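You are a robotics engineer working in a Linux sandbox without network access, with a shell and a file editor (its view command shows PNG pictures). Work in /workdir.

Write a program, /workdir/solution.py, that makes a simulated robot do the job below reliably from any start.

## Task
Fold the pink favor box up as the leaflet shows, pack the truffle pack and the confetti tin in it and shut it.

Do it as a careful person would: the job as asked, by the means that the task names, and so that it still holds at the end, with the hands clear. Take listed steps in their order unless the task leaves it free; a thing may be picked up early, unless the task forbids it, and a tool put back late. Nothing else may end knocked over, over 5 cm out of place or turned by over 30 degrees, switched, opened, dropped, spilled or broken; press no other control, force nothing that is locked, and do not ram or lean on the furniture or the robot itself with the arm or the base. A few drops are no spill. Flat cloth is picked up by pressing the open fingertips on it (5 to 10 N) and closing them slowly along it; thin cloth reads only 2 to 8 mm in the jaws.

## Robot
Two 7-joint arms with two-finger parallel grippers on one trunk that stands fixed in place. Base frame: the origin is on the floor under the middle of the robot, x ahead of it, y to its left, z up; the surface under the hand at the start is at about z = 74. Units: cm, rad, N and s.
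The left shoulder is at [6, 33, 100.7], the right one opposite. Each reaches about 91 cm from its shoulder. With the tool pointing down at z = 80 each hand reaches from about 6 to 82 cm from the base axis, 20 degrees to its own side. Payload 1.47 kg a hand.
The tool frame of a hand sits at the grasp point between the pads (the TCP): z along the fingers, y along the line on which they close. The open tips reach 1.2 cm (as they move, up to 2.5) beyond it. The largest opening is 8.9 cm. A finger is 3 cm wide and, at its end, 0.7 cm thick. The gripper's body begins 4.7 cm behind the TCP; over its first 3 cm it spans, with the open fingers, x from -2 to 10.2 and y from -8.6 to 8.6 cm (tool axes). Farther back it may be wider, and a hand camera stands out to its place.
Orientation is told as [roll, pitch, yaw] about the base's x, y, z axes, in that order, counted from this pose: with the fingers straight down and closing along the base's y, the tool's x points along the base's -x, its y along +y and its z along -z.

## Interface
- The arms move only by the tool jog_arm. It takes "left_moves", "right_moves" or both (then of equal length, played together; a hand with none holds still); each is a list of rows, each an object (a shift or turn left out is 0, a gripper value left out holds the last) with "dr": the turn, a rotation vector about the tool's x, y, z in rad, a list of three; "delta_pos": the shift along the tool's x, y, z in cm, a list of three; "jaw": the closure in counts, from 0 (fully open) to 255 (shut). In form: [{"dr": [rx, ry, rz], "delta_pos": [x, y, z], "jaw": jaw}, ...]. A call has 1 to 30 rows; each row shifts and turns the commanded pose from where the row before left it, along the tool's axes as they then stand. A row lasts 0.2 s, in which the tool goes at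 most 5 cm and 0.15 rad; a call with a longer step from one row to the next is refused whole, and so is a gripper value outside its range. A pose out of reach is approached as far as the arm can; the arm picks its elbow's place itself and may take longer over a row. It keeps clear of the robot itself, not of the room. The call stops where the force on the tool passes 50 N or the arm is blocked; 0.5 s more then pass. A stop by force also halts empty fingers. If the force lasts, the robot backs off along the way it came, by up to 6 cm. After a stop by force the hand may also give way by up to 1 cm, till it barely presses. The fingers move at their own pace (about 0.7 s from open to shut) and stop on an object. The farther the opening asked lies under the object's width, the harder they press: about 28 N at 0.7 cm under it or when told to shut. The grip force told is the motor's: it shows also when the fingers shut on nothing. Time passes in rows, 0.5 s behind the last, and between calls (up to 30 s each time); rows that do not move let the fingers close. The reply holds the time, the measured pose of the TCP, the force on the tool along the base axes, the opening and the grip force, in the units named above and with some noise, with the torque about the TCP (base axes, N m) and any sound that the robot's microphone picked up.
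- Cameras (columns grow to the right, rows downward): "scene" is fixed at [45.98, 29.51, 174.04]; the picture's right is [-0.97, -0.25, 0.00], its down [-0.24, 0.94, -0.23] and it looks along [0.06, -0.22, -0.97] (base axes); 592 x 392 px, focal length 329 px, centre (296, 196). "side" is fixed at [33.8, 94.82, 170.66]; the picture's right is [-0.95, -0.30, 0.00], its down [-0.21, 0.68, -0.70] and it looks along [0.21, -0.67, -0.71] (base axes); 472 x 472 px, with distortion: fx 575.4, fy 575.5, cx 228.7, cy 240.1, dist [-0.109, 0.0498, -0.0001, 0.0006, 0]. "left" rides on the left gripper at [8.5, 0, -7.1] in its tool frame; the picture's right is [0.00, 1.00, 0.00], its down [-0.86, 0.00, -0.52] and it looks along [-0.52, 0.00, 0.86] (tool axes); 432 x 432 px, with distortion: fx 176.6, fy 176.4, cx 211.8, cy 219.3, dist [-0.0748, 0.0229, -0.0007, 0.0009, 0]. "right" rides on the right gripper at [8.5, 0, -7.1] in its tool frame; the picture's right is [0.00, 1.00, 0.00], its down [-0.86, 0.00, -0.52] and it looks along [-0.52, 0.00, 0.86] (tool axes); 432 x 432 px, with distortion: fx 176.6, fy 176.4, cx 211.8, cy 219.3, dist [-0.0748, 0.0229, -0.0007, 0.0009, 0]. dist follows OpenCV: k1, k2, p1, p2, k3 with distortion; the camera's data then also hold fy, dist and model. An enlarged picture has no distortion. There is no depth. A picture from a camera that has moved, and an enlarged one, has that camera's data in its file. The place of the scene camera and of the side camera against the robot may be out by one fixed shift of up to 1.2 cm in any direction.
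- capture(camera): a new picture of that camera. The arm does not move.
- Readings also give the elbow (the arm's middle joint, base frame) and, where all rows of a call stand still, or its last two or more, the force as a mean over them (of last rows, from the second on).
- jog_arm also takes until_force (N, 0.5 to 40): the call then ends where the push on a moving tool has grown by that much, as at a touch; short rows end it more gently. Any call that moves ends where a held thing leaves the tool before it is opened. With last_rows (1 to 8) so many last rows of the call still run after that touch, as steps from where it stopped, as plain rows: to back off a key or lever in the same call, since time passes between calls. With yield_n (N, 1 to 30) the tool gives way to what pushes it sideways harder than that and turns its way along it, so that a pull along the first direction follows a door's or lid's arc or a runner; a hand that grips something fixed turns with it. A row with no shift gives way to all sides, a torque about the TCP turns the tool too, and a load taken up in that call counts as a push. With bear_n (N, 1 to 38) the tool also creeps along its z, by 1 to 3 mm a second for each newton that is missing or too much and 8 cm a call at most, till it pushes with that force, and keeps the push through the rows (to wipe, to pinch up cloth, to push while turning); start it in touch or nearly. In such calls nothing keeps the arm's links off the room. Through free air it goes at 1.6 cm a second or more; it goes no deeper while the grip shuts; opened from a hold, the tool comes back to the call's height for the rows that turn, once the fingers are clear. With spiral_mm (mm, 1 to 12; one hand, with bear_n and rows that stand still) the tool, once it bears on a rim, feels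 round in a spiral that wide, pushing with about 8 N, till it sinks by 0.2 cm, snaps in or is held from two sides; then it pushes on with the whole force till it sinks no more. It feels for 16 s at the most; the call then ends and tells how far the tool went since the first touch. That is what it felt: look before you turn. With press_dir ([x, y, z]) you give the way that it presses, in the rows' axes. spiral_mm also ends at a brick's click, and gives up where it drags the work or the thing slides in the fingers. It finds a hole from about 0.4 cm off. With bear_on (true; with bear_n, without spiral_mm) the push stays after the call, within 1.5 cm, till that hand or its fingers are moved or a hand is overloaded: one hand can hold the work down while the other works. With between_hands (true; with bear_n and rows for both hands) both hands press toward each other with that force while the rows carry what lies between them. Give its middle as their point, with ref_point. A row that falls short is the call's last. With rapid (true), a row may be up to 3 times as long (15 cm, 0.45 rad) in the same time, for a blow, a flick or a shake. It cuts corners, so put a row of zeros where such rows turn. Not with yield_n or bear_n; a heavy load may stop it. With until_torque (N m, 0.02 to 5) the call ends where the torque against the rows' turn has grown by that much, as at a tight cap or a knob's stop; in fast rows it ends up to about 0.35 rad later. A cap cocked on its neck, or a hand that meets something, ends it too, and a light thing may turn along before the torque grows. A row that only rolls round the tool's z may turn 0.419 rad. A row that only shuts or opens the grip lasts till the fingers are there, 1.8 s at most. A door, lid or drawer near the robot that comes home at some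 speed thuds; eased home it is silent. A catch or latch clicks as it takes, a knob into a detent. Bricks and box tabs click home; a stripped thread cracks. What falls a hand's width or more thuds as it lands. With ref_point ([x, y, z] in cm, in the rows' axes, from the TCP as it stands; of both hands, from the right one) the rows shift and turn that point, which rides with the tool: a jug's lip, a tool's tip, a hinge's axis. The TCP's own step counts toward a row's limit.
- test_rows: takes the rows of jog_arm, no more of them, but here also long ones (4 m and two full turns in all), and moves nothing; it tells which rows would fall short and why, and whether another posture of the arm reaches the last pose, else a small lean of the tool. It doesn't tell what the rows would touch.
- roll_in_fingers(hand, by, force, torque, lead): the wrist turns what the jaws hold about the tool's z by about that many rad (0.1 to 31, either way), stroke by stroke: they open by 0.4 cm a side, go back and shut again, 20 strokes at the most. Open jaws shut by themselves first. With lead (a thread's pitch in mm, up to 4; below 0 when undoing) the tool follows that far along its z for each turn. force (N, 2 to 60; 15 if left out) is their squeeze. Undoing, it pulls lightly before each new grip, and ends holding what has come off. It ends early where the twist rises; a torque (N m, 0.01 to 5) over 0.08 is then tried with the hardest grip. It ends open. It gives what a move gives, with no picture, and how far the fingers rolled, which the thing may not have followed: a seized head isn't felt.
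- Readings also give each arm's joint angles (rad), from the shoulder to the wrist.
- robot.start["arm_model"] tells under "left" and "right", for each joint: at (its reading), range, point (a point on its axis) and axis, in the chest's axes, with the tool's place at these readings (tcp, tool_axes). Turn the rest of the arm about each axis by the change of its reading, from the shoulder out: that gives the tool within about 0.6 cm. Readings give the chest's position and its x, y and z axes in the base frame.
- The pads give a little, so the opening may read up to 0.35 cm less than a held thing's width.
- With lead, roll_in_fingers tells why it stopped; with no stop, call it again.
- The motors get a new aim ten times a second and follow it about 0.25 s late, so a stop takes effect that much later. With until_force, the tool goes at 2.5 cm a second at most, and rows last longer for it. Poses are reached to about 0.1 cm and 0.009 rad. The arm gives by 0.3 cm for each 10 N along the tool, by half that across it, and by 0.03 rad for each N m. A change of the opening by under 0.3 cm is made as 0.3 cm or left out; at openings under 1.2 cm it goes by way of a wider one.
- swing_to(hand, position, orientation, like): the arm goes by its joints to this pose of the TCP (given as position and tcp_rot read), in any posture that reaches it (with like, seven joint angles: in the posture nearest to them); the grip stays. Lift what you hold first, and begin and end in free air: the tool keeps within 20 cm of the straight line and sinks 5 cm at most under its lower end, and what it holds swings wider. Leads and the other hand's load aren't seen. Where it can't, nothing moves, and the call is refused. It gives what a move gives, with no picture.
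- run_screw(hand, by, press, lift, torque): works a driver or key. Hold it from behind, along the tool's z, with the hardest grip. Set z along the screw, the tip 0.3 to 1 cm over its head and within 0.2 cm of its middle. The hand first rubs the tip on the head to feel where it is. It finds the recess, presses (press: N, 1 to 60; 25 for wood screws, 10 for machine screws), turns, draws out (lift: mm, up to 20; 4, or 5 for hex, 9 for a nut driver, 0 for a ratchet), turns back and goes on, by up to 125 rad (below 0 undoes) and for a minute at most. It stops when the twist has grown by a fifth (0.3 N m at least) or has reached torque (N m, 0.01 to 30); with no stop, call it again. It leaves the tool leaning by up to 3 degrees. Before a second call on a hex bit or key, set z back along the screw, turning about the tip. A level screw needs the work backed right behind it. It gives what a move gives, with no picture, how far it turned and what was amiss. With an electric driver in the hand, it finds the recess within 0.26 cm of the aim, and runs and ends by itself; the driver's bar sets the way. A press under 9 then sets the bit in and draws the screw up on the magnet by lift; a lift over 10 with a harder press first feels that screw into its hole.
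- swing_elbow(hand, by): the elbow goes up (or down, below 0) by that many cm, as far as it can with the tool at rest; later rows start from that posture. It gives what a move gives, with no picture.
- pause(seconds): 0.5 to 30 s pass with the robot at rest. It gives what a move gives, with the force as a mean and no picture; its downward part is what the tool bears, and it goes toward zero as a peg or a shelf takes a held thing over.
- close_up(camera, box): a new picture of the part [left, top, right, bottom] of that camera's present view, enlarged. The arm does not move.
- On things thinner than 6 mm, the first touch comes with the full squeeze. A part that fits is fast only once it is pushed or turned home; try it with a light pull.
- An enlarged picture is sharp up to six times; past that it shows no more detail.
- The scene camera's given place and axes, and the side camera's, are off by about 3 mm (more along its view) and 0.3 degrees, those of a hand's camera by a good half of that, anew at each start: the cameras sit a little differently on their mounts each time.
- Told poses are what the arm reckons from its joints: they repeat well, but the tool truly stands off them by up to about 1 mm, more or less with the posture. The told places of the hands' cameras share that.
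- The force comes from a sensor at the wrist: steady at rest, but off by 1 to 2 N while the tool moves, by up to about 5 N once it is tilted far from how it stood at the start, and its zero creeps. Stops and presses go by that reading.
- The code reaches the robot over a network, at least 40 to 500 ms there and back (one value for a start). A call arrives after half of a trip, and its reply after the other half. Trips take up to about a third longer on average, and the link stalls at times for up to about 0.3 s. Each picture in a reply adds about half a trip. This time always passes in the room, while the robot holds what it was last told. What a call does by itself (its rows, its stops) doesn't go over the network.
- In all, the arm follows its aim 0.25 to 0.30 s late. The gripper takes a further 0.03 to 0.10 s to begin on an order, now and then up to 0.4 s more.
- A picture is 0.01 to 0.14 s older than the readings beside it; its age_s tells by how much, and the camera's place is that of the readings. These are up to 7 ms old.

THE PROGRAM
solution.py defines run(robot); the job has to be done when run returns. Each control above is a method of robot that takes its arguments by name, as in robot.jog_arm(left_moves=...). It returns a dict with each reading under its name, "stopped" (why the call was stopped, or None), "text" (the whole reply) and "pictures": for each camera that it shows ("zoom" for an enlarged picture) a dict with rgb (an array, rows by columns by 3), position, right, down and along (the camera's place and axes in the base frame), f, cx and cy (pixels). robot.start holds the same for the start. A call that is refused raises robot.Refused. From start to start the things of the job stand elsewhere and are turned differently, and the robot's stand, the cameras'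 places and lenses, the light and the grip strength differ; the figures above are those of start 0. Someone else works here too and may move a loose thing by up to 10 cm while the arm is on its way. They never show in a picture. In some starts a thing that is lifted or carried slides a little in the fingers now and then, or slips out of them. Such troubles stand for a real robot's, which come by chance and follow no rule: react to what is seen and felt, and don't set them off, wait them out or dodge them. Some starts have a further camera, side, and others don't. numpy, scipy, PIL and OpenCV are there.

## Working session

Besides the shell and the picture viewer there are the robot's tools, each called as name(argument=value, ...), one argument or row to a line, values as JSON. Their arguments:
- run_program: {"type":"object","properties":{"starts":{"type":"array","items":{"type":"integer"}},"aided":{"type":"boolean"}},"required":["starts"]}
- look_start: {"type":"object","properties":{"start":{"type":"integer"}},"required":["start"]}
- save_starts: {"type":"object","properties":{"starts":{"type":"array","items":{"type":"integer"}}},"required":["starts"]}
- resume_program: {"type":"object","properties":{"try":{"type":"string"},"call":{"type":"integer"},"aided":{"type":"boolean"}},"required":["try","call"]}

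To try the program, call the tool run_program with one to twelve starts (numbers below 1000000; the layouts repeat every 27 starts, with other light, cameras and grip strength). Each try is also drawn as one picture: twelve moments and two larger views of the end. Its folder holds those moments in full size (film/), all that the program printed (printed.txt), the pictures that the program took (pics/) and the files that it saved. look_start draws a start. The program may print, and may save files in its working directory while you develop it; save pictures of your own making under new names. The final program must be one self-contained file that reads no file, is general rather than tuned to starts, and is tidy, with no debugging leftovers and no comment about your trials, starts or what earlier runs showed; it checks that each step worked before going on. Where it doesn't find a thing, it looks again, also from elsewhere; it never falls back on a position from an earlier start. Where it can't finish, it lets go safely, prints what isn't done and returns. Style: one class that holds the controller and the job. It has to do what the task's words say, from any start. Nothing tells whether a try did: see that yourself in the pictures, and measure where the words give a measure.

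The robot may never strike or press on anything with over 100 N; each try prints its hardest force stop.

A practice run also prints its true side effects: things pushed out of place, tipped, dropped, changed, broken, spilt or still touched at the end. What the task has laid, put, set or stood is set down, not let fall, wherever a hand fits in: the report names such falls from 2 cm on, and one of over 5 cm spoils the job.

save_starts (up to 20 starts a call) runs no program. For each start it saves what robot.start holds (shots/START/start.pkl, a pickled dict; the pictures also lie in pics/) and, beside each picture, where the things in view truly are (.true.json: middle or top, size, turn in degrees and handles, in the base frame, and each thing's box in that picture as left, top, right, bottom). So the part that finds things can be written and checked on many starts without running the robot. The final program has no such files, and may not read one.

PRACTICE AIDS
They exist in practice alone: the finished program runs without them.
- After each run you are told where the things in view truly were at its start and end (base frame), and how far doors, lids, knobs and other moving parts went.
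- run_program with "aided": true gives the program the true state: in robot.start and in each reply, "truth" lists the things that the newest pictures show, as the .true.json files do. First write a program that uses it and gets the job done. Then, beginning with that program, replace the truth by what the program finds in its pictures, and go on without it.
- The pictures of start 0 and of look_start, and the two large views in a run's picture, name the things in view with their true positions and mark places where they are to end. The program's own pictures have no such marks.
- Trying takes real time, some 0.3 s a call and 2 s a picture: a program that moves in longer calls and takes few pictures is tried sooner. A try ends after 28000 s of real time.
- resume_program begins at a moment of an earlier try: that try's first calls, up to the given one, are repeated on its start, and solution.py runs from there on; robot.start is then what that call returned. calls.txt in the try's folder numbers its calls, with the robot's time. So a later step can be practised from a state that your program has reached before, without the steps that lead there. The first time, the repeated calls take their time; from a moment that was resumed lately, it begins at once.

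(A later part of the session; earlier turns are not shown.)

```bash
cd /workdir && cat src/head.py src/arm.py
```

```text
"""Folds the pink favor box, packs the truffle pack and the confetti tin in it and shuts it."""
import re
from functools import partial

import cv2
import numpy as np
from scipy import ndimage
from scipy.spatial.transform import Rotation as Rot

HANDS = ('left', 'right')
TOOL_DOWN = np.diag([-1.0, 1.0, -1.0])
UP = np.array([0.0, 0.0, 1.0])
OPEN = 8.9
BOARD = 0.15
FLOOR = 2 * BOARD
TRAVEL = 15.0
TALL = 10.0
WRIST = 24.7
REACH = 69.0
SPAN = 71.0
FARTHEST = 56.8

# Corners of the shut gripper in tool axes, counted from its fingertips, and which of them move out with the fingers.
HULL = np.array([(x, side * y, -back) for side in (-1, 0, 1) for xs, y, back in (
    ((-1.6, 1.6), 1.3, 0.5), ((-1.9, 1.9), 4.2, 4.5), ((-1.9, 1.9), 4.2, 6.0), ((-2.5, 3.8), 5.1, 7.2),
    ((-2.5, 3.8), 5.1, 10.0), ((-5.5, 7.5, 10.7), 2.2, 9.0), ((-5.5, 10.7), 2.2, 12.5)) for x in xs])
HULL_SPREAD = np.sign(HULL) * (0, 1, 0) * (HULL[:, 2:] > -7)

# The top view of the table has x down its rows and y along its columns.
MAP_CORNER = np.array([20.0, -70.0])
MAP_SHAPE = (320, 560)
MAP_SCALE = 4

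# Length, width and height; the tin is round.
TRUFFLE, TIN = 'truffle pack', 'confetti tin'
ITEMS = {TRUFFLE: (10.5, 5.0, 1.9), TIN: (5.2, 5.2, 1.8)}

# Where each item goes in the tray, and how near the front wall it may lie: the tin and the flap need their room.
SEATS = {TRUFFLE: (0.0, 3.4, 0.0), TIN: (0.0, -2.05, 0.0)}
FRONT_LIMITS = {TRUFFLE: 0.2, TIN: -5.15}

# Panels that have to stay up by themselves: the least angle at rest, the first and the farthest bend, its seconds,
# where along Y the hand works, and how far it tilts away from the other hand and leans outward.
CREASES = {'far side': (88, 151, 156, 30, 2.0, 10, 16), 'near side': (88, 151, 156, 30, 1.5, 0, 14),
           'far wing': (89, 158, 166, 10, 21.3, 25, 16), 'near wing': (89, 158, 166, 10, 21.3, 30, 9),
           'flap': (60, 118, 135, 2, 0.0, 35, 16)}


def blank_panels():
    """Each panel of the flat blank in box axes: its parent, its outline from the crease on, its azimuth from there.

    The base and the back wall both turn about the crease between them, which stays on the table."""
    def mirrored(half):
        return half + [(-x, y) for x, y in half[::-1]]
    panels = {
        'base': (None, mirrored([(8.65, 6.64), (8.65, -6.67)]), -90),
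        'front': ('base', mirrored([(8.8, -6.67), (8.8, -12.38)]), -90),
        'rim': ('front', mirrored([(8.42, -12.38), (8.42, -13.06)]), -90),
        'inner': ('rim', mirrored([(8.4, -13.06), (8.1, -18.45), (6.4, -18.45), (6.4, -18.75), (3.1, -18.75),
                                   (3.1, -18.45)]), -90),
        'back': (None, mirrored([(8.5, 6.64), (8.5, 12.33)]), 90),
        'lid': ('back', mirrored([(8.2, 12.33), (8.2, 24.65)]), 90),
        'flap': ('lid', mirrored([(7.7, 24.65), (6.55, 29.5)]), 90)}
    for name, s in (('far', 1), ('near', -1)):
        panels[name + ' side'] = 'base', [(s * 8.65, -6.35), (s * 14.4, -6.35), (s * 14.4, 6.35),
                                          (s * 8.65, 6.35)], 90 - 90 * s
        panels[name + ' wing'] = 'lid', [(s * x, y) for x, y in (
            (8.17, 13), (9.2, 13.2), (10.1, 13.9), (11.1, 15), (12.05, 16.5), (13.1, 18.4), (13.1, 22.1),
            (8.17, 24))], 90 - 90 * s
        for end, e in (('front', -1), ('back', 1)):
            panels[f'{name} {end} ear'] = name + ' side', [(s * x, e * y) for x, y in (
                (8.85, 6.35), (14.25, 6.35), (14.25, 10.25), (13.25, 12.3), (8.85, 12.3))], 90 * e
    return {name: (parent, np.c_[np.array(outline, float), np.full(len(outline), BOARD)], azimuth)
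            for name, (parent, outline, azimuth) in panels.items()}


PANELS = blank_panels()
SIDES, WINGS = ('far side', 'near side'), ('far wing', 'near wing')
BACK_CREASE = np.array([0, 6.64, BOARD])


def turn(axis, degrees):
    return Rot.from_euler(axis, degrees, degrees=True).as_matrix()


def unit(v):
    return v / np.maximum(np.linalg.norm(v, axis=-1, keepdims=True), 1e-9)


def heading(azimuth):
    return np.array([np.cos(np.radians(azimuth)), np.sin(np.radians(azimuth)), 0.0])


def ray(degrees):
    """A direction in the box's YZ plane, counted from Y toward up."""
    return np.roll(heading(degrees), 1)


def stance(camera, toward=0.0, lean=0.0):
    """Fingers down, the camera at one azimuth, the body leant toward another."""
    upright = turn('z', camera) @ np.diag([1.0, -1.0, -1.0])
    return turn('z', toward) @ turn('y', lean) @ turn('z', -toward) @ upright


def tip_reach(width):
    """How far the fingertips stand beyond the TCP at this opening."""
    return np.sqrt(5.5 ** 2 - (width / 2 - 1) ** 2) - 3.02


def box_axes(yaw):
    """X away from the robot and Y toward the lid: mirrored where the lid lies to the right."""
    return turn('z', yaw) @ np.diag([np.sign(np.cos(np.radians(yaw))), 1.0, 1.0])


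def project(picture, points):
    """Pixels of base-frame points, and their depths."""
    x, y, depth = np.moveaxis((points - picture['position']) @ picture['axes'], -1, 0)
    x, y = (np.clip(v / np.maximum(depth, 0.5), -2.5, 2.5) for v in (x, y))
    if picture.get('dist') is not None:
        k1, k2, p1, p2, k3 = picture['dist']
        r = x * x + y * y
        s = 1 + k1 * r + k2 * r * r + k3 * r ** 3
        x, y = x * s + 2 * p1 * x * y + p2 * (r + 2 * x * x), y * s + p1 * (r + 2 * y * y) + 2 * p2 * x * y
    focal = picture['f'], picture.get('fy', picture['f'])
    return np.stack([x, y], -1) * focal + (picture['cx'] - 0.5, picture['cy'] - 0.5), depth


def sample(image, pixels):
    pixels = pixels.astype(np.float32)
    return cv2.remap(image, pixels[..., 0], pixels[..., 1], cv2.INTER_LINEAR, borderValue=(np.nan,) * 3)


def cells(points):
    """Column and row in the top view."""
    return ((np.asarray(points)[..., :2] - MAP_CORNER) * MAP_SCALE)[..., ::-1]


def painted(polygons, shape=MAP_SHAPE):
    mask = np.zeros(shape, np.uint8)
    for polygon in polygons:
        cv2.fillPoly(mask, [np.round(polygon * 16).astype(np.int32)], 1, shift=4)
    return mask


def spaced(mask):
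    """For each cell of the top view, how far off the nearest marked cell lies."""
    return cv2.distanceTransform((~mask).astype(np.uint8), cv2.DIST_L2, 5) / MAP_SCALE


def dense(outline):
    return np.concatenate([np.linspace(a, b, int(np.linalg.norm(b - a) / 0.4) + 1, endpoint=False)
                           for a, b in zip(outline, np.roll(outline, -1, 0))])


def rectangle(left, right, near, far):
    return np.array([(left, near, 0), (right, near, 0), (right, far, 0), (left, far, 0)], float)


def footprint(name, yaw, margin=0.0):
    """An item's outline about its middle."""
    length, width = np.array(ITEMS[name][:2]) / 2 + margin
    if length == width:
        return np.array([width * heading(azimuth) for azimuth in range(0, 360, 10)])
    return rectangle(-length, length, -width, width) @ turn('z', yaw).T


class BoxPacker:
    """Controller and job. Points are in box axes; the fore hand works at the front wall, the aft hand at the lid."""

    def __init__(self, robot):
        self.robot = robot
        self.reading = robot.start
        self.arms = {hand: {key: np.array(value, float) for key, value in robot.start['arm_model'][hand].items()}
                     for hand in HANDS}
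        self.chest = np.array(robot.start['chest position'], float)
        self.aim = {hand: self.pose(hand) for hand in HANDS}
        self.width = {hand: self.opening(hand) for hand in HANDS}
        self.touch = {}
        self.clicks = 0
        self.table = 74.0
        self.folds = dict.fromkeys(PANELS, 0.0)
        self.bent = set()
        self.mounts = {camera: np.zeros(6) for camera in (*HANDS, 'scene')}
        self.items = {}
        self.edge, self.end = MAP_CORNER[0], np.inf
        self.bare = np.zeros(MAP_SHAPE, bool)
        self.set_frame((0.0, 0.0, 0.0))

    # Readings and frames

    def note(self, reply):
        if 'left_position' in reply:
            self.reading = reply
        self.clicks += sum(line.count('click') for line in re.findall('heard:.*', reply['text']))
        return reply

    def pose(self, hand):
        rotation = Rot.from_euler('xyz', self.reading[hand + '_tcp_rot']).as_matrix() @ TOOL_DOWN
        return np.array(self.reading[hand + '_position'], float), rotation

    def opening(self, hand):
        return self.reading[hand + '_gripper_width']

    def force(self, hand):
        return np.array(self.reading[hand + '_contact_force']) @ self.axes

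    def set_frame(self, pose):
        self.box = np.array(pose, float)
        self.origin = np.array([pose[0], pose[1], self.table])
        self.axes = box_axes(pose[2])
        self.mirror = np.sign(np.linalg.det(self.axes))
        self.aft, self.fore = HANDS[::int(self.mirror)]

    def world(self, points):
        return self.origin + np.asarray(points, float) @ self.axes.T

    def local(self, points):
        return (points - self.origin) @ self.axes

    def azimuth(self, degrees):
        """The box azimuth of a base-frame azimuth."""
        x, y, _ = heading(degrees) @ self.axes
        return np.degrees(np.arctan2(y, x))

    def place(self, point, attitude, width=0.0, finger=None):
        """Waypoint with the fingertips' middle, or the pad tip of the finger on the side `finger`, at a box point."""
        offset = np.array([0.0, 0.0, tip_reach(width)])
        if finger is not None:
            offset[1] = np.sign(attitude[:, 1] @ finger) * width / 2
        rotation = self.axes @ attitude @ np.diag([1.0, self.mirror, 1.0])
        return self.world(np.asarray(point, float) - attitude @ offset), rotation, width

    def against(self, point, normal, attitude, gap=0.0):
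        """Waypoint with the shut fingers touching a board at this point of its mid-plane, from the normal's side."""
        n = normal @ attitude
        corners = np.array([[1.6, 0.62, 0.0], [0.8, 1.3, -0.8]]) * [*-np.clip(5 * n[:2], -1, 1), 1]
        return self.place(point + (BOARD + gap) * normal - attitude @ corners[np.argmin(corners @ n)], attitude)

    def shifted(self, hand, by=(0, 0, 0), width=None):
        position, rotation = self.aim[hand]
        return position + self.axes @ np.asarray(by, float), rotation, self.width[hand] if width is None else width

    def aimed_tip(self, hand, finger=None):
        """Box point at which the fingertips' middle, or one pad tip, is aimed."""
        (position, rotation), width = self.aim[hand], self.width[hand]
        side = 0.0 if finger is None else np.sign(rotation[:, 1] @ self.axes @ finger)
        return self.local(position + rotation @ (0.0, side * width / 2, tip_reach(width)))

    # Moving

    def move(self, paths, step=4.0, twist=0.14, carrying=False, **options):
        """Run each hand through its waypoints, together; tells whether a touch ended the move."""
        paths = {hand: path if isinstance(path, list) else [path] for hand, path in paths.items()}
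        poses = {hand: [self.shifted(hand)] for hand in paths}
        for i in range(max(map(len, paths.values()))):
            legs = {}
            for hand, path in paths.items():
                (p0, r0, w0), (p1, r1, w1) = poses[hand][-1], path[min(i, len(path) - 1)]
                legs[hand] = p1 - p0, Rot.from_matrix(r0.T @ r1).as_rotvec(), w1 - w0
            count = np.ceil(max(max(np.linalg.norm(dp) / step, np.linalg.norm(dr) / twist, abs(dw) / step / 2, 0.5)
                                for dp, dr, dw in legs.values()) - 1e-6)
            for hand, (dp, dr, dw) in legs.items():
                p, r, w = poses[hand][-1]
                poses[hand] += [(p + t * dp, r @ Rot.from_rotvec(t * dr).as_matrix(), w + t * dw)
                                for t in np.arange(1, count + 1) / count]
        done, total = 0, len(next(iter(poses.values()))) - 1
        while done < total:
            last = min(done + 30, total)
            rows = {hand + '_moves': self.rows(hand, poses[hand][done + 1:last + 1]) for hand in poses}
            reply = self.note(self.robot.jog_arm(**rows, **options))
            stop = reply['stopped'] or ''
            row = re.search(r'row (\d+)', stop)
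            done = done + int(row.group(1)) if row else last
            for hand in poses:
                position, rotation, self.width[hand] = poses[hand][done]
                self.aim[hand] = position, rotation
            meant = {hand: self.shifted(hand) for hand in HANDS}
            if stop:
                self.resync({hand: path[done][0] - path[done - 1][0] for hand, path in poses.items()
                             if 'on the row' in stop})
            if 'out of reach' in reply['text']:
                self.resync({})
                raise RuntimeError('a place is out of reach')
            if 'as much as was asked' in stop:
                return True
            if 'left the tool' in stop and not carrying:
                self.move(meant, step, twist)
            elif stop:
                raise RuntimeError('the arm was ' + stop)
        return False

    def rows(self, hand, poses):
        rows, (p0, r0, w0) = [], self.shifted(hand)
        for p, r, w in poses:
            rows.append({'delta_pos': (r0.T @ (p - p0)).tolist(), 'dr': Rot.from_matrix(r0.T @ r).as_rotvec().tolist()})
            if abs(w - w0) > 1e-6:
                rows[-1]['jaw'] = int(np.clip(round(255 * (1 - w / OPEN)), 0, 255))
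            p0, r0, w0 = p, r, w
        return rows

    def resync(self, lines):
        """After a stop the robot aims where it stands, or at the nearest point of the row that it was in."""
        for hand in HANDS:
            line, (position, rotation) = unit(lines.get(hand, np.zeros(3))), self.aim[hand]
            along = position + line * (line @ (self.pose(hand)[0] - position))
            self.aim[hand] = (along, rotation) if np.linalg.norm(line) > 0.5 else self.pose(hand)

    def wait(self, seconds):
        self.note(self.robot.pause(seconds=seconds))

    def steer(self, wishes, directions=np.eye(3), tolerance=1.2, give=0.04):
        """Nudge the hands till the forces on them along these box directions are as wished."""
        for _ in range(8):
            errors = {hand: np.asarray(wish) - directions @ self.force(hand) for hand, wish in wishes.items()}
            if max(np.abs(error).max() for error in errors.values()) < tolerance:
                return
            nudges = {hand: self.shifted(hand, -give * error @ directions) for hand, error in errors.items()}
            self.move(nudges, step=0.4)

    def insist(self, hand, waypoint):
        """Make up for the arm's give till the hand truly stands at the waypoint, or meets a firm stop."""
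        for _ in range(4):
            lack = (waypoint[0] - self.pose(hand)[0]) @ self.axes
            if np.linalg.norm(lack) < 0.08 or np.linalg.norm(self.force(hand)) > 20:
                return
            self.move({hand: self.shifted(hand, 0.9 * lack)}, step=0.3)

    def linkage(self, hand, angles):
        """The tool's pose at these joint angles, with a point and the axis of each joint."""
        arm = self.arms[hand]
        rotation, shift, points, axes = np.eye(3), self.chest, [], []
        for point, axis, angle in zip(arm['point'], unit(arm['axis']), angles - arm['at']):
            points.append(rotation @ point + shift)
            axes.append(rotation @ axis)
            rotation = rotation @ Rot.from_rotvec(axis * angle).as_matrix()
            shift = points[-1] - rotation @ point
        tool = Rot.from_matrix(arm['tool_axes'].T).as_matrix()
        return rotation @ arm['tcp'] + shift, rotation @ tool, np.array(points), np.array(axes)

    def posture(self, hand, position, rotation):
        """Joint angles for a pose, with the elbow up."""
        easy = angles = np.array([0.3, 0.3, 0.0, 1.8, 0.0, 1.1, 0.0])
        for i in range(40):
            tcp, tool, points, axes = self.linkage(hand, angles)
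            error = np.r_[(position - tcp) / 30, Rot.from_matrix(rotation @ tool.T).as_rotvec()]
            jacobian = np.vstack([np.cross(axes, tcp - points).T / 30, axes.T])
            inverse = jacobian.T @ np.linalg.inv(jacobian @ jacobian.T + 1e-4 * np.eye(6))
            ease = (easy - angles) * (0.2, 0.2, 0.6, 0.2, 0.2, 0.2, 0.0) * (i < 35)
            change = inverse @ error + ease - inverse @ jacobian @ ease
            angles = np.clip(angles + change / max(1.0, np.abs(change).max() / 0.3), *self.arms[hand]['range'].T)
        return angles

    def travel_height(self):
        """Above the box, and above the camera of a hand that holds it down."""
        return max(TRAVEL + 4 * bool(self.touch), self.surface()[:, 2].max() - self.table + 3)

    def rise(self, hand):
        lack = self.travel_height() - self.aimed_tip(hand)[2]
        if lack > 1.0:
            self.move({hand: self.shifted(hand, lack * UP)})

    def wrist(self, hand, position, rotation):
        """From the shoulder to the wrist."""
        return position - WRIST * rotation[:, 2] - self.chest - self.arms[hand]['point'][0]

    def travel(self, hand, waypoint):
        """Go up clear of everything and swing to a waypoint; where no way is found, start from farther aside."""
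        self.rise(hand)
        try:
            self.swing(hand, waypoint)
        except self.robot.Refused:
            self.move({hand: self.shifted(hand, (-3, 10 if hand == self.aft else -10, 4))})
            self.swing(hand, waypoint)

    def swing(self, hand, waypoint):
        """Go by the joints to a waypoint, or to travel height above it, or as near there as the arm's span allows."""
        position, rotation, width = waypoint
        tips = position[2] + rotation[2, 2] * tip_reach(width) - self.table
        position = position + UP * max(self.travel_height() - tips, 0.0)
        wrist = self.wrist(hand, position, rotation)
        level = wrist * (1, 1, 0)
        position = position - unit(level) * max(np.linalg.norm(level) - np.sqrt(SPAN ** 2 - wrist[2] ** 2), 0.0)
        self.note(self.robot.swing_to(hand=hand, position=position.tolist(),
                                      orientation=Rot.from_matrix(rotation @ TOOL_DOWN.T).as_euler('xyz').tolist(),
                                      like=self.posture(hand, position, rotation).tolist()))
        self.aim[hand] = position, rotation
        if self.reading['stopped']:
            self.resync({})
            raise RuntimeError('the arm was ' + self.reading['stopped'])
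        if abs(width - self.width[hand]) > 0.1:
            self.move({hand: self.shifted(hand, width=width)})

    def stand_by(self, hand):
        """Take a hand back to its own side, out of the other's way and the cameras' view."""
        side = 1 if hand == 'left' else -1
        position = np.array([24.0, side * 52.0, self.table + 28])
        if np.linalg.norm(position - self.aim[hand][0]) > 1:
            self.travel(hand, (position, stance(-side * 45), self.width[hand]))
```

```bash
cd /workdir && cat src/sight.py src/room.py
```

```text
    # Seeing the box

    def picture(self, camera):
        return self.prepared(camera, self.note(self.robot.capture(camera=camera))['pictures'][camera])

    @staticmethod
    def prepared(camera, picture):
        rgb = cv2.GaussianBlur(np.asarray(picture['rgb'], np.float32), (0, 0), 0.6)
        return {**picture, 'camera': camera, 'rgb': rgb, 'position': np.array(picture['position'], float),
                'axes': np.array([picture['right'], picture['down'], picture['along']], float).T}

    def mounted(self, picture, mount=None):
        """The picture with its camera's place corrected for how it sits on its mount."""
        mount = self.mounts[picture['camera']] if mount is None else mount
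        return {**picture, 'position': picture['position'] + picture['axes'] @ mount[:3],
                'axes': picture['axes'] @ Rot.from_rotvec(mount[3:], degrees=True).as_matrix()}

    def top_view(self, picture, height):
        rows, columns = np.indices(MAP_SHAPE) / MAP_SCALE
        points = np.stack([rows + MAP_CORNER[0], columns + MAP_CORNER[1], np.full(MAP_SHAPE, self.table + height)], -1)
        return sample(picture['rgb'], project(self.mounted(picture), points)[0])

    @staticmethod
    def pinkness(rgb, glare=0.06):
        """Red and blue over green, against the brightness; overexposed red adds as much as glare says."""
        r, g, b = np.moveaxis(rgb, -1, 0)
        return (0.8 * r + 0.2 * np.minimum(b, r) - g) / (r + g + 30) + glare * np.clip((r - 238) / 14, 0, 1)

    def placings(self, pose, folds):
        """For each panel, the rotation and shift that take its flat points to the base frame."""
        level, placings = (box_axes(pose[2]), np.array([pose[0], pose[1], self.table])), {}
        for name, (parent, outline, azimuth) in PANELS.items():
            spin = Rot.from_rotvec(heading(azimuth - 90) * folds[name], degrees=True).as_matrix()
            rotation, shift = placings.get(parent, level)
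            placings[name] = rotation @ spin, shift + rotation @ (outline[0] - spin @ outline[0])
        return placings

    def outlines(self, pose):
        """The panels' corners in the base frame, folded as they are, with the box at this pose."""
        return [PANELS[name][1] @ rotation.T + shift
                for name, (rotation, shift) in self.placings(pose, self.folds).items()]

    def surface(self):
        """Base-frame points along the edges of all panels."""
        return np.concatenate([dense(outline) for outline in self.outlines(self.box)])

    def faces(self, picture, placings):
        """For each panel, the flat outline of the face that it turns to the camera, and that face's pixels."""
        faces = {}
        for name, (rotation, shift) in placings.items():
            outline = PANELS[name][1]
            side = np.sign((picture['position'] - shift - rotation @ outline[0]) @ rotation[:, 2])
            outline = dense(outline + side * BOARD * UP)
            faces[name] = outline, *project(picture, outline @ rotation.T + shift)
        return faces

    def contour(self, picture, placings, reach):
        """Points on the model's silhouette, each with the nearest place across it where the picture's pink ends."""
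        picture = self.mounted(picture)
        faces = self.faces(picture, placings)
        cover = painted([pixels for _, pixels, _ in faces.values()], picture['rgb'].shape[:2]).astype(np.float32)
        names = np.concatenate([[name] * len(face[0]) for name, face in faces.items()])
        flat, pixels, depth = (np.concatenate(part) for part in zip(*faces.values()))
        before, after = (np.concatenate([unit(k * (np.roll(p, -k, 0) - p)) for _, p, _ in faces.values()])
                         for k in (-1, 1))
        normal = after[:, ::-1] * (1, -1)
        size = depth / picture['f']
        probe = np.maximum(0.45 / size, 2.0)[:, None, None] * normal[:, None] * [[-1], [1]]
        inner, outer = sample(cover, pixels[:, None] + probe).T
        normal *= np.sign(inner - outer)[:, None]
        keep = (np.abs(inner - outer) > 0.9) & ((before * after).sum(1) > 0.97) & (depth > 4)
        if not keep.any():
            return None
        names, flat, pixels, normal, size = (a[keep] for a in (names, flat, pixels, normal, size))

        span = np.maximum(reach / size, 2.0)
        steps = np.linspace(-1, 1, 61) * (span + 3)[:, None]
        colours = sample(picture['rgb'], pixels[:, None] + steps[..., None] * normal[:, None])
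        lag = np.ceil(2.2 / (steps[:, 1] - steps[:, 0])).astype(int)[:, None]
        rows, columns = np.indices(steps.shape)
        inside, outside = colours[rows, np.maximum(columns - lag, 0)], colours[rows, np.minimum(columns + lag, 60)]
        level = ((colours - (inside + outside) / 2) * unit(inside - outside)).sum(-1)
        paler = self.pinkness(outside) < 0.6 * self.pinkness(inside) - 0.02
        darker = (outside[..., 0] < 0.8 * inside[..., 0]) & (reach < 0.7)
        falls = ((level > 0) & (np.roll(level, -1, 1) <= 0) & (np.abs(steps) < span[:, None]) & (paler | darker)
                 & (np.linalg.norm(inside - outside, axis=-1) > 25) & (self.pinkness(inside) > 0.025))
        nearest = np.where(falls, np.abs(steps), np.inf).argmin(1)
        rows = np.flatnonzero(falls.any(1))
        a, b = level[rows, nearest[rows]], level[rows, nearest[rows] + 1]
        offset = steps[rows, nearest[rows]] + a / (a - b) * (steps[rows, 1] - steps[rows, 0])
        return {'names': names[rows], 'flat': flat[rows], 'normal': normal[rows], 'size': size[rows],
                'seen': pixels[rows] + offset[:, None] * normal[rows], 'asked': len(names)}

    def fit(self, pictures, loose=(), reaches=(1.2, 0.8, 0.5, 0.3), calibrate=False):
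        """Match the model's pose, its loose folds and, if asked, the mounts; gives the share of the silhouette met."""
        cameras = sorted({picture['camera'] for picture in pictures}) if calibrate else []
        prior = np.r_[self.box, [self.folds[name] for name in loose], np.zeros(6 * len(cameras))]
        spread = np.r_[1.0, 1.0, 3.0, [10.0] * len(loose),
                       [v for camera in cameras for v in [0.2 if camera in HANDS else 0.8] * 3 + [0.25] * 3]]

        def unpack(values):
            folds = {**self.folds, **dict(zip(loose, values[3:]))}
            return values[:3], folds, {**self.mounts, **dict(zip(cameras, values[3 + len(loose):].reshape(-1, 6)))}

        def misses(values):
            pose, folds, mounts = unpack(values)
            placings, result = self.placings(pose, folds), []
            for picture, found in matches:
                points = found['flat'].copy()
                for name, rows in found['rows'].items():
                    points[rows] = points[rows] @ placings[name][0].T + placings[name][1]
                pixels = project(self.mounted(picture, mounts[picture['camera']]), points)[0]
                result.append(((pixels - found['seen']) * found['normal']).sum(1) * found['size'])
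            return np.concatenate(result)

        values = prior.copy()
        for reach in reaches:
            pose, folds, self.mounts = unpack(values)
            matches = [(picture, self.contour(picture, self.placings(pose, folds), reach)) for picture in pictures]
            matches = [(picture, found) for picture, found in matches if found and len(found['names'])]
            if sum(len(found['names']) for _, found in matches) < 25:
                return 0.0
            for _, found in matches:
                found['rows'] = {name: found['names'] == name for name in set(found['names'])}
            noise = 3 * np.hypot(0.05, 0.4 * np.concatenate([found['size'] for _, found in matches]))
            for _ in range(3):
                miss = misses(values)
                slopes = np.stack([(misses(values + 0.01 * e) - miss) / 0.01 for e in np.eye(len(values))], 1)
                weight = 1 / (1 + (miss / (0.4 * reach)) ** 2) ** 2 / noise ** 2
                firmness = slopes.T @ (slopes * weight[:, None]) + np.diag(spread ** -2.0)
                values = values - np.linalg.solve(firmness, slopes.T @ (weight * miss) + (values - prior) / spread ** 2)
        pose, self.folds, self.mounts = unpack(values)
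        self.set_frame(pose)
        met = np.abs(misses(values)) < max(0.6 * reaches[-1], 0.3)
        return met.sum() / sum(found['asked'] for _, found in matches)

    def gauge(self, picture, name):
        """Set one fold to the angle, near or far from the expected one, at which the model best covers the pink.

        The gripper's white body, at the foot of a hand camera's picture, tells the camera's colour cast."""
        picture = self.mounted(picture)
        rgb, column = picture['rgb'], int(picture['cx'])
        pink = self.pinkness(rgb, 0.0)
        pink -= 0.015 + max(np.median(pink[-45:-5, column - 60:column + 60]), 0.0)
        pink = np.clip(pink / 0.03, -1.0 * (rgb[..., 0] < 245), 1) * (rgb.max(-1) > 45)
        pixel_area = (np.linalg.norm(picture['position'] - self.origin) / picture['f']) ** 2

        def merit(angle):
            faces = self.faces(picture, self.placings(self.box, {**self.folds, name: angle}))
            cover = painted([pixels for _, pixels, _ in faces.values()], pink.shape)
            return (cover * pink).sum() * pixel_area - 0.06 * abs(angle - self.folds[name])
        self.folds[name] = max([self.folds[name], *range(-48 * ('ear' in name.split()), 111, 6)], key=merit)

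    def search(self, picture, yaws):
        """Find the box anywhere in the top view by its pink footprint."""
        height = 3.0 if any(self.folds.values()) else 0.3
        pink = np.nan_to_num(self.pinkness(self.top_view(picture, height)))
        score = np.clip((pink - 0.045) / 0.02, -1, 1).astype(np.float32)[::2, ::2]
        best = -np.inf, None
        for yaw in yaws:
            shape = painted([(outline[:, 1::-1] + 33) * MAP_SCALE / 2 for outline in self.outlines((0, 0, yaw))],
                            (33 * MAP_SCALE + 1,) * 2)
            rim = cv2.dilate(shape, np.ones((7, 7), np.uint8)) - shape
            match = cv2.filter2D(score, -1, (shape - 1.0 * rim).astype(np.float32), borderType=cv2.BORDER_CONSTANT)
            cell = np.unravel_index(match.argmax(), match.shape)
            best = max(best, (match.max(), (*(MAP_CORNER + np.array(cell) * 2 / MAP_SCALE), yaw)))
        self.set_frame(best[1])

    def look(self, hand, point, height, camera=0.0, lean=10.0):
        """A picture by the hand's camera from straight above a box point."""
        attitude = stance(camera, camera + 180, lean)
        tips = np.array([*point[:2], height]) - attitude @ (8.5, 0.0, -7.1 - tip_reach(0.0))
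        self.travel(hand, self.place(tips, attitude))
        self.wait(0.5)
        return self.picture(hand)

    def overviews(self):
        """Pictures of the whole table, one after the other: by the scene camera, then by each hand."""
        for hand in HANDS:
            self.stand_by(hand)
        yield self.picture('scene')
        for hand, y in zip(HANDS, (18.0, -18.0)):
            picture = self.look(hand, self.local(np.array([50.0, y, 0.0])), 40, self.azimuth(0.0), 30)
            self.stand_by(hand)
            yield picture

    def find_box(self, yaws):
        former = self.box
        for picture in self.overviews():
            self.search(picture, yaws)
            if self.fit([picture], reaches=(2.5, 2.0, 1.2, 0.8, 0.5)) > 0.45:
                return picture
        self.set_frame(former)
        raise RuntimeError('the box was not found')

    def measure(self, picture, loose, folds, calibrate):
        """Fit the pose and the loose folds anew; gives the share of the silhouette met, the pose and the folds."""
        self.folds = dict(folds)
        self.fit([picture], reaches=(2.0, 1.2, 0.8))
        for name in loose:
            if name != 'base':
                self.gauge(picture, name)
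        return self.fit([picture], loose, calibrate=calibrate), self.box, self.folds

    def locate(self, hand, loose=(), above=(0, 4), height=30, lean=10):
        """Look at the box and measure its pose and the loose folds; search for it where it may have moved."""
        pose, folds, raw = self.box, dict(self.folds), not self.mounts[hand].any()
        good, fair = (0.45, 0.45) if self.touch else (0.8, 0.55)
        for attempt in range(3):
            picture = self.look(hand, np.add(above, (-3 * (attempt == 2), 0)), height, lean=lean)
            results = [self.measure(picture, loose, folds, raw)]
            if results[0][0] < good:
                self.folds = dict(folds)
                self.search(picture, pose[2] + np.arange(-40, 41, 4.0))
                results.append(self.measure(picture, loose, folds, raw))
            met, found, self.folds = max(results, key=lambda result: result[0])
            if met > fair:
                self.set_frame(found)
                if self.touch and np.linalg.norm((found - pose) * (1, 1, 0.25)) > 2.5:
                    raise RuntimeError('the box has moved')
                return picture
            self.set_frame(pose)
            self.folds = dict(folds)
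            if attempt == 0 and not self.touch:
                self.find_box(pose[2] + np.arange(-60, 61, 4.0))
                pose = self.box
        raise RuntimeError('the box does not look as it should')

    # Seeing the table and the items

    def shade(self, picture, height):
        """The cells of the top view at this height in which the picture shows the box."""
        eye = self.mounted(picture)['position']
        return painted([cells(eye + (outline - eye) * (eye[2] - self.table - height) / (eye[2] - outline[:, 2:]))
                        for outline in self.outlines(self.box)]) > 0

    def contrast(self, picture, height):
        """Top views of how unlike the bare table the picture is (1 and more: something else) and how much lighter."""
        around = spaced(self.shade(picture, 0.0))
        flat = np.log(self.top_view(picture, 0.0) + 10)
        bare = (self.bare if self.bare.any() else around < 6) & (around > 1) & np.isfinite(flat[..., 0])
        if bare.sum() < 500:
            return np.full((2, *MAP_SHAPE), np.nan)
        tones = flat[bare]
        tones = tones[tones[:, 1] - tones[:, 0] >= np.percentile(tones[:, 1] - tones[:, 0], 30)]
        tone = np.log(self.top_view(picture, height) + 10) - np.median(tones, 0)
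        light = tone.mean(-1)
        tint = np.linalg.norm(tone - light[..., None], axis=-1)
        return np.hypot(tint / 0.09, np.maximum(light / 0.45, -light)), light

    def ground(self, middle):
        """How high the box's floor or open lid lies under a base-frame place; 0 beside them."""
        x, y, _ = self.local(np.array([*middle, 0]))
        rise = max(y - BACK_CREASE[1], 0) * np.tan(np.radians(np.clip(self.folds['back'], 0, 40)))
        return FLOOR + rise if abs(x) < 8.5 and -6.5 < y < 24 else 0.0

    def spot(self, picture, name, height=0.0):
        """Whether the picture shows an item lying at this height, and the likeliest place and turn for it."""
        top = height + ITEMS[name][2]
        rgb = np.nan_to_num(self.top_view(picture, top))
        r, g, b = np.moveaxis(rgb / (rgb.sum(-1, keepdims=True) + 45), -1, 0)
        shade, redness = self.shade(picture, top), r - g - np.abs(b - g) / 2
        unlike, lighter = np.nan_to_num(self.contrast(picture, top))
        thing = np.clip((lighter - 0.25) / 0.35 if name == TIN else (unlike - 0.7) / 0.6, 0, 1)
        thing *= 1 - (spaced(shade) < 1) * np.clip(redness / 0.02, 0, 1)
        inside = (spaced(~shade) > 0.7) & rgb.any(-1)
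        if height and inside.any():
            thing[inside] = np.clip(2.5 - redness[inside] / np.median(redness[inside]) / 0.3, 0, 1)
            if name == TIN:
                yellow = np.clip((g - b - np.median((g - b)[inside]) - 0.003) / 0.008, 0, 1)
                glare = (rgb[..., 1] > 240) & ~self.patch(TRUFFLE, 0.3)
                thing[inside] *= np.maximum(yellow, glare)[inside]
        best, size = (-np.inf,), (16 * MAP_SCALE + 1,) * 2
        for yaw in np.arange(-90, 90, 180 if name == TIN else 6):
            core, body, gap, outer = (painted([(footprint(name, yaw, margin)[:, 1::-1] + 8) * MAP_SCALE], size)
                                      for margin in (-0.7, -0.1, 0.2, 1.0))
            core, brim, body, around = (mask / mask.sum() for mask in (core, body - core, body, outer - gap))
            colour = cv2.filter2D(g - b, -1, 3 * (brim - core) if name == TIN else around - body)
            match = cv2.filter2D(thing, -1, body - around) + np.minimum(6 * colour, 0.35)
            best = max(best, (match.max(), np.unravel_index(match.argmax(), MAP_SHAPE), yaw))
        score, middle, yaw = best[0], MAP_CORNER + np.array(best[1]) / MAP_SCALE, best[2]
        for _ in range(3):
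            moments = cv2.moments(thing * painted([cells(footprint(name, yaw, 0.4)[:, :2] + middle)]))
            middle = MAP_CORNER + np.array([moments['m01'], moments['m10']]) / max(moments['m00'], 1) / MAP_SCALE
            yaw = np.degrees(np.arctan2(2 * moments['mu11'], moments['mu02'] - moments['mu20'])) / 2
        return score > (0.95 if name == TIN else 0.75), middle, 0.0 if name == TIN else yaw

    def patch(self, name, margin=0.0):
        """The cells that an item takes where it was last seen."""
        return painted([cells(footprint(name, yaw, margin)[:, :2] + middle)
                        for item, (middle, yaw) in self.items.items() if item == name]) > 0

    def chart(self, picture):
        """Add to the map of the bare table what this picture shows of it, or what only the box and the items hide."""
        plain = ndimage.binary_opening(self.contrast(picture, 0.0)[0] < 1.0, iterations=2)
        hidden = spaced(self.shade(picture, 0.0)) < 1.0
        for name in self.items:
            hidden |= self.patch(name, 1.5)
        x, y = np.indices(MAP_SHAPE) / MAP_SCALE + MAP_CORNER[:, None, None]
        if not self.bare.any():
            ahead = np.abs(y - self.box[1]) < 28
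            self.edge = x[np.argmax((plain & ahead).sum(1) > 0.6 * (~hidden & ahead).sum(1) + 10), 0]
            band = (x > self.edge + 2) & (x < self.edge + 32)
            self.end = y[0, np.flatnonzero((plain & band).sum(0) > 0.6 * (~hidden & band).sum(0) + 10)[-1]]
        patches = ndimage.label((self.bare | plain | hidden) & (x > self.edge) & (y < self.end))[0]
        self.bare = patches == np.bincount(patches[patches > 0]).argmax()

    def clearance(self):
        """For each cell, how far off the nearest of the other things on the table stands."""
        x, y = np.indices(MAP_SHAPE) / MAP_SCALE + MAP_CORNER[:, None, None]
        things = ndimage.binary_opening(~self.bare & (x > self.edge + 2.5) & (y < self.end - 2.5), iterations=2)
        return spaced(things) - spaced(~things) - 0.7

    def nearer_hand(self, point=None):
        """The hand on whose side a base-frame point, or else the box, lies; the other is taken out of its way."""
        left = (self.world((0, 4, 0)) if point is None else point)[1] > 0
        self.stand_by(HANDS[int(left)])
        return HANDS[int(not left)]

    def find(self, name):
        """Look closely at an item where it was last seen, else search for it; gives the hand that is over it."""
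        def guesses():
            if name in self.items:
                yield self.items[name][0]
            for picture in self.overviews():
                yield self.spot(picture, name)[1]
        for middle in guesses():
            for _ in range(2):
                hand = self.nearer_hand(middle)
                above = np.clip(middle, (self.edge, -55), (82, 55))
                picture = self.look(hand, self.local(np.array([*above, 0])), 26, self.azimuth(0.0), 20)
                seen, *self.items[name] = self.spot(picture, name, self.ground(middle))
                if not seen:
                    del self.items[name]
                    break
                if np.linalg.norm(self.items[name][0] - middle) < 3:
                    self.chart(picture)
                    return hand
                middle = self.items[name][0]
        raise RuntimeError(f'the {name} was not found')

    def survey(self):
        """Find the blank and the items, and map the table."""
        overview = self.find_box(np.arange(-178, 180, 4.0))
        near = self.locate(self.nearer_hand())
        self.fit([overview, near], reaches=(2.0, 1.2, 0.8, 0.5), calibrate=True)
        for name in ITEMS:
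            seen, *place = self.spot(overview, name)
            if seen:
                self.items[name] = place
        self.chart(overview)
        for name in ITEMS:
            self.find(name)
```

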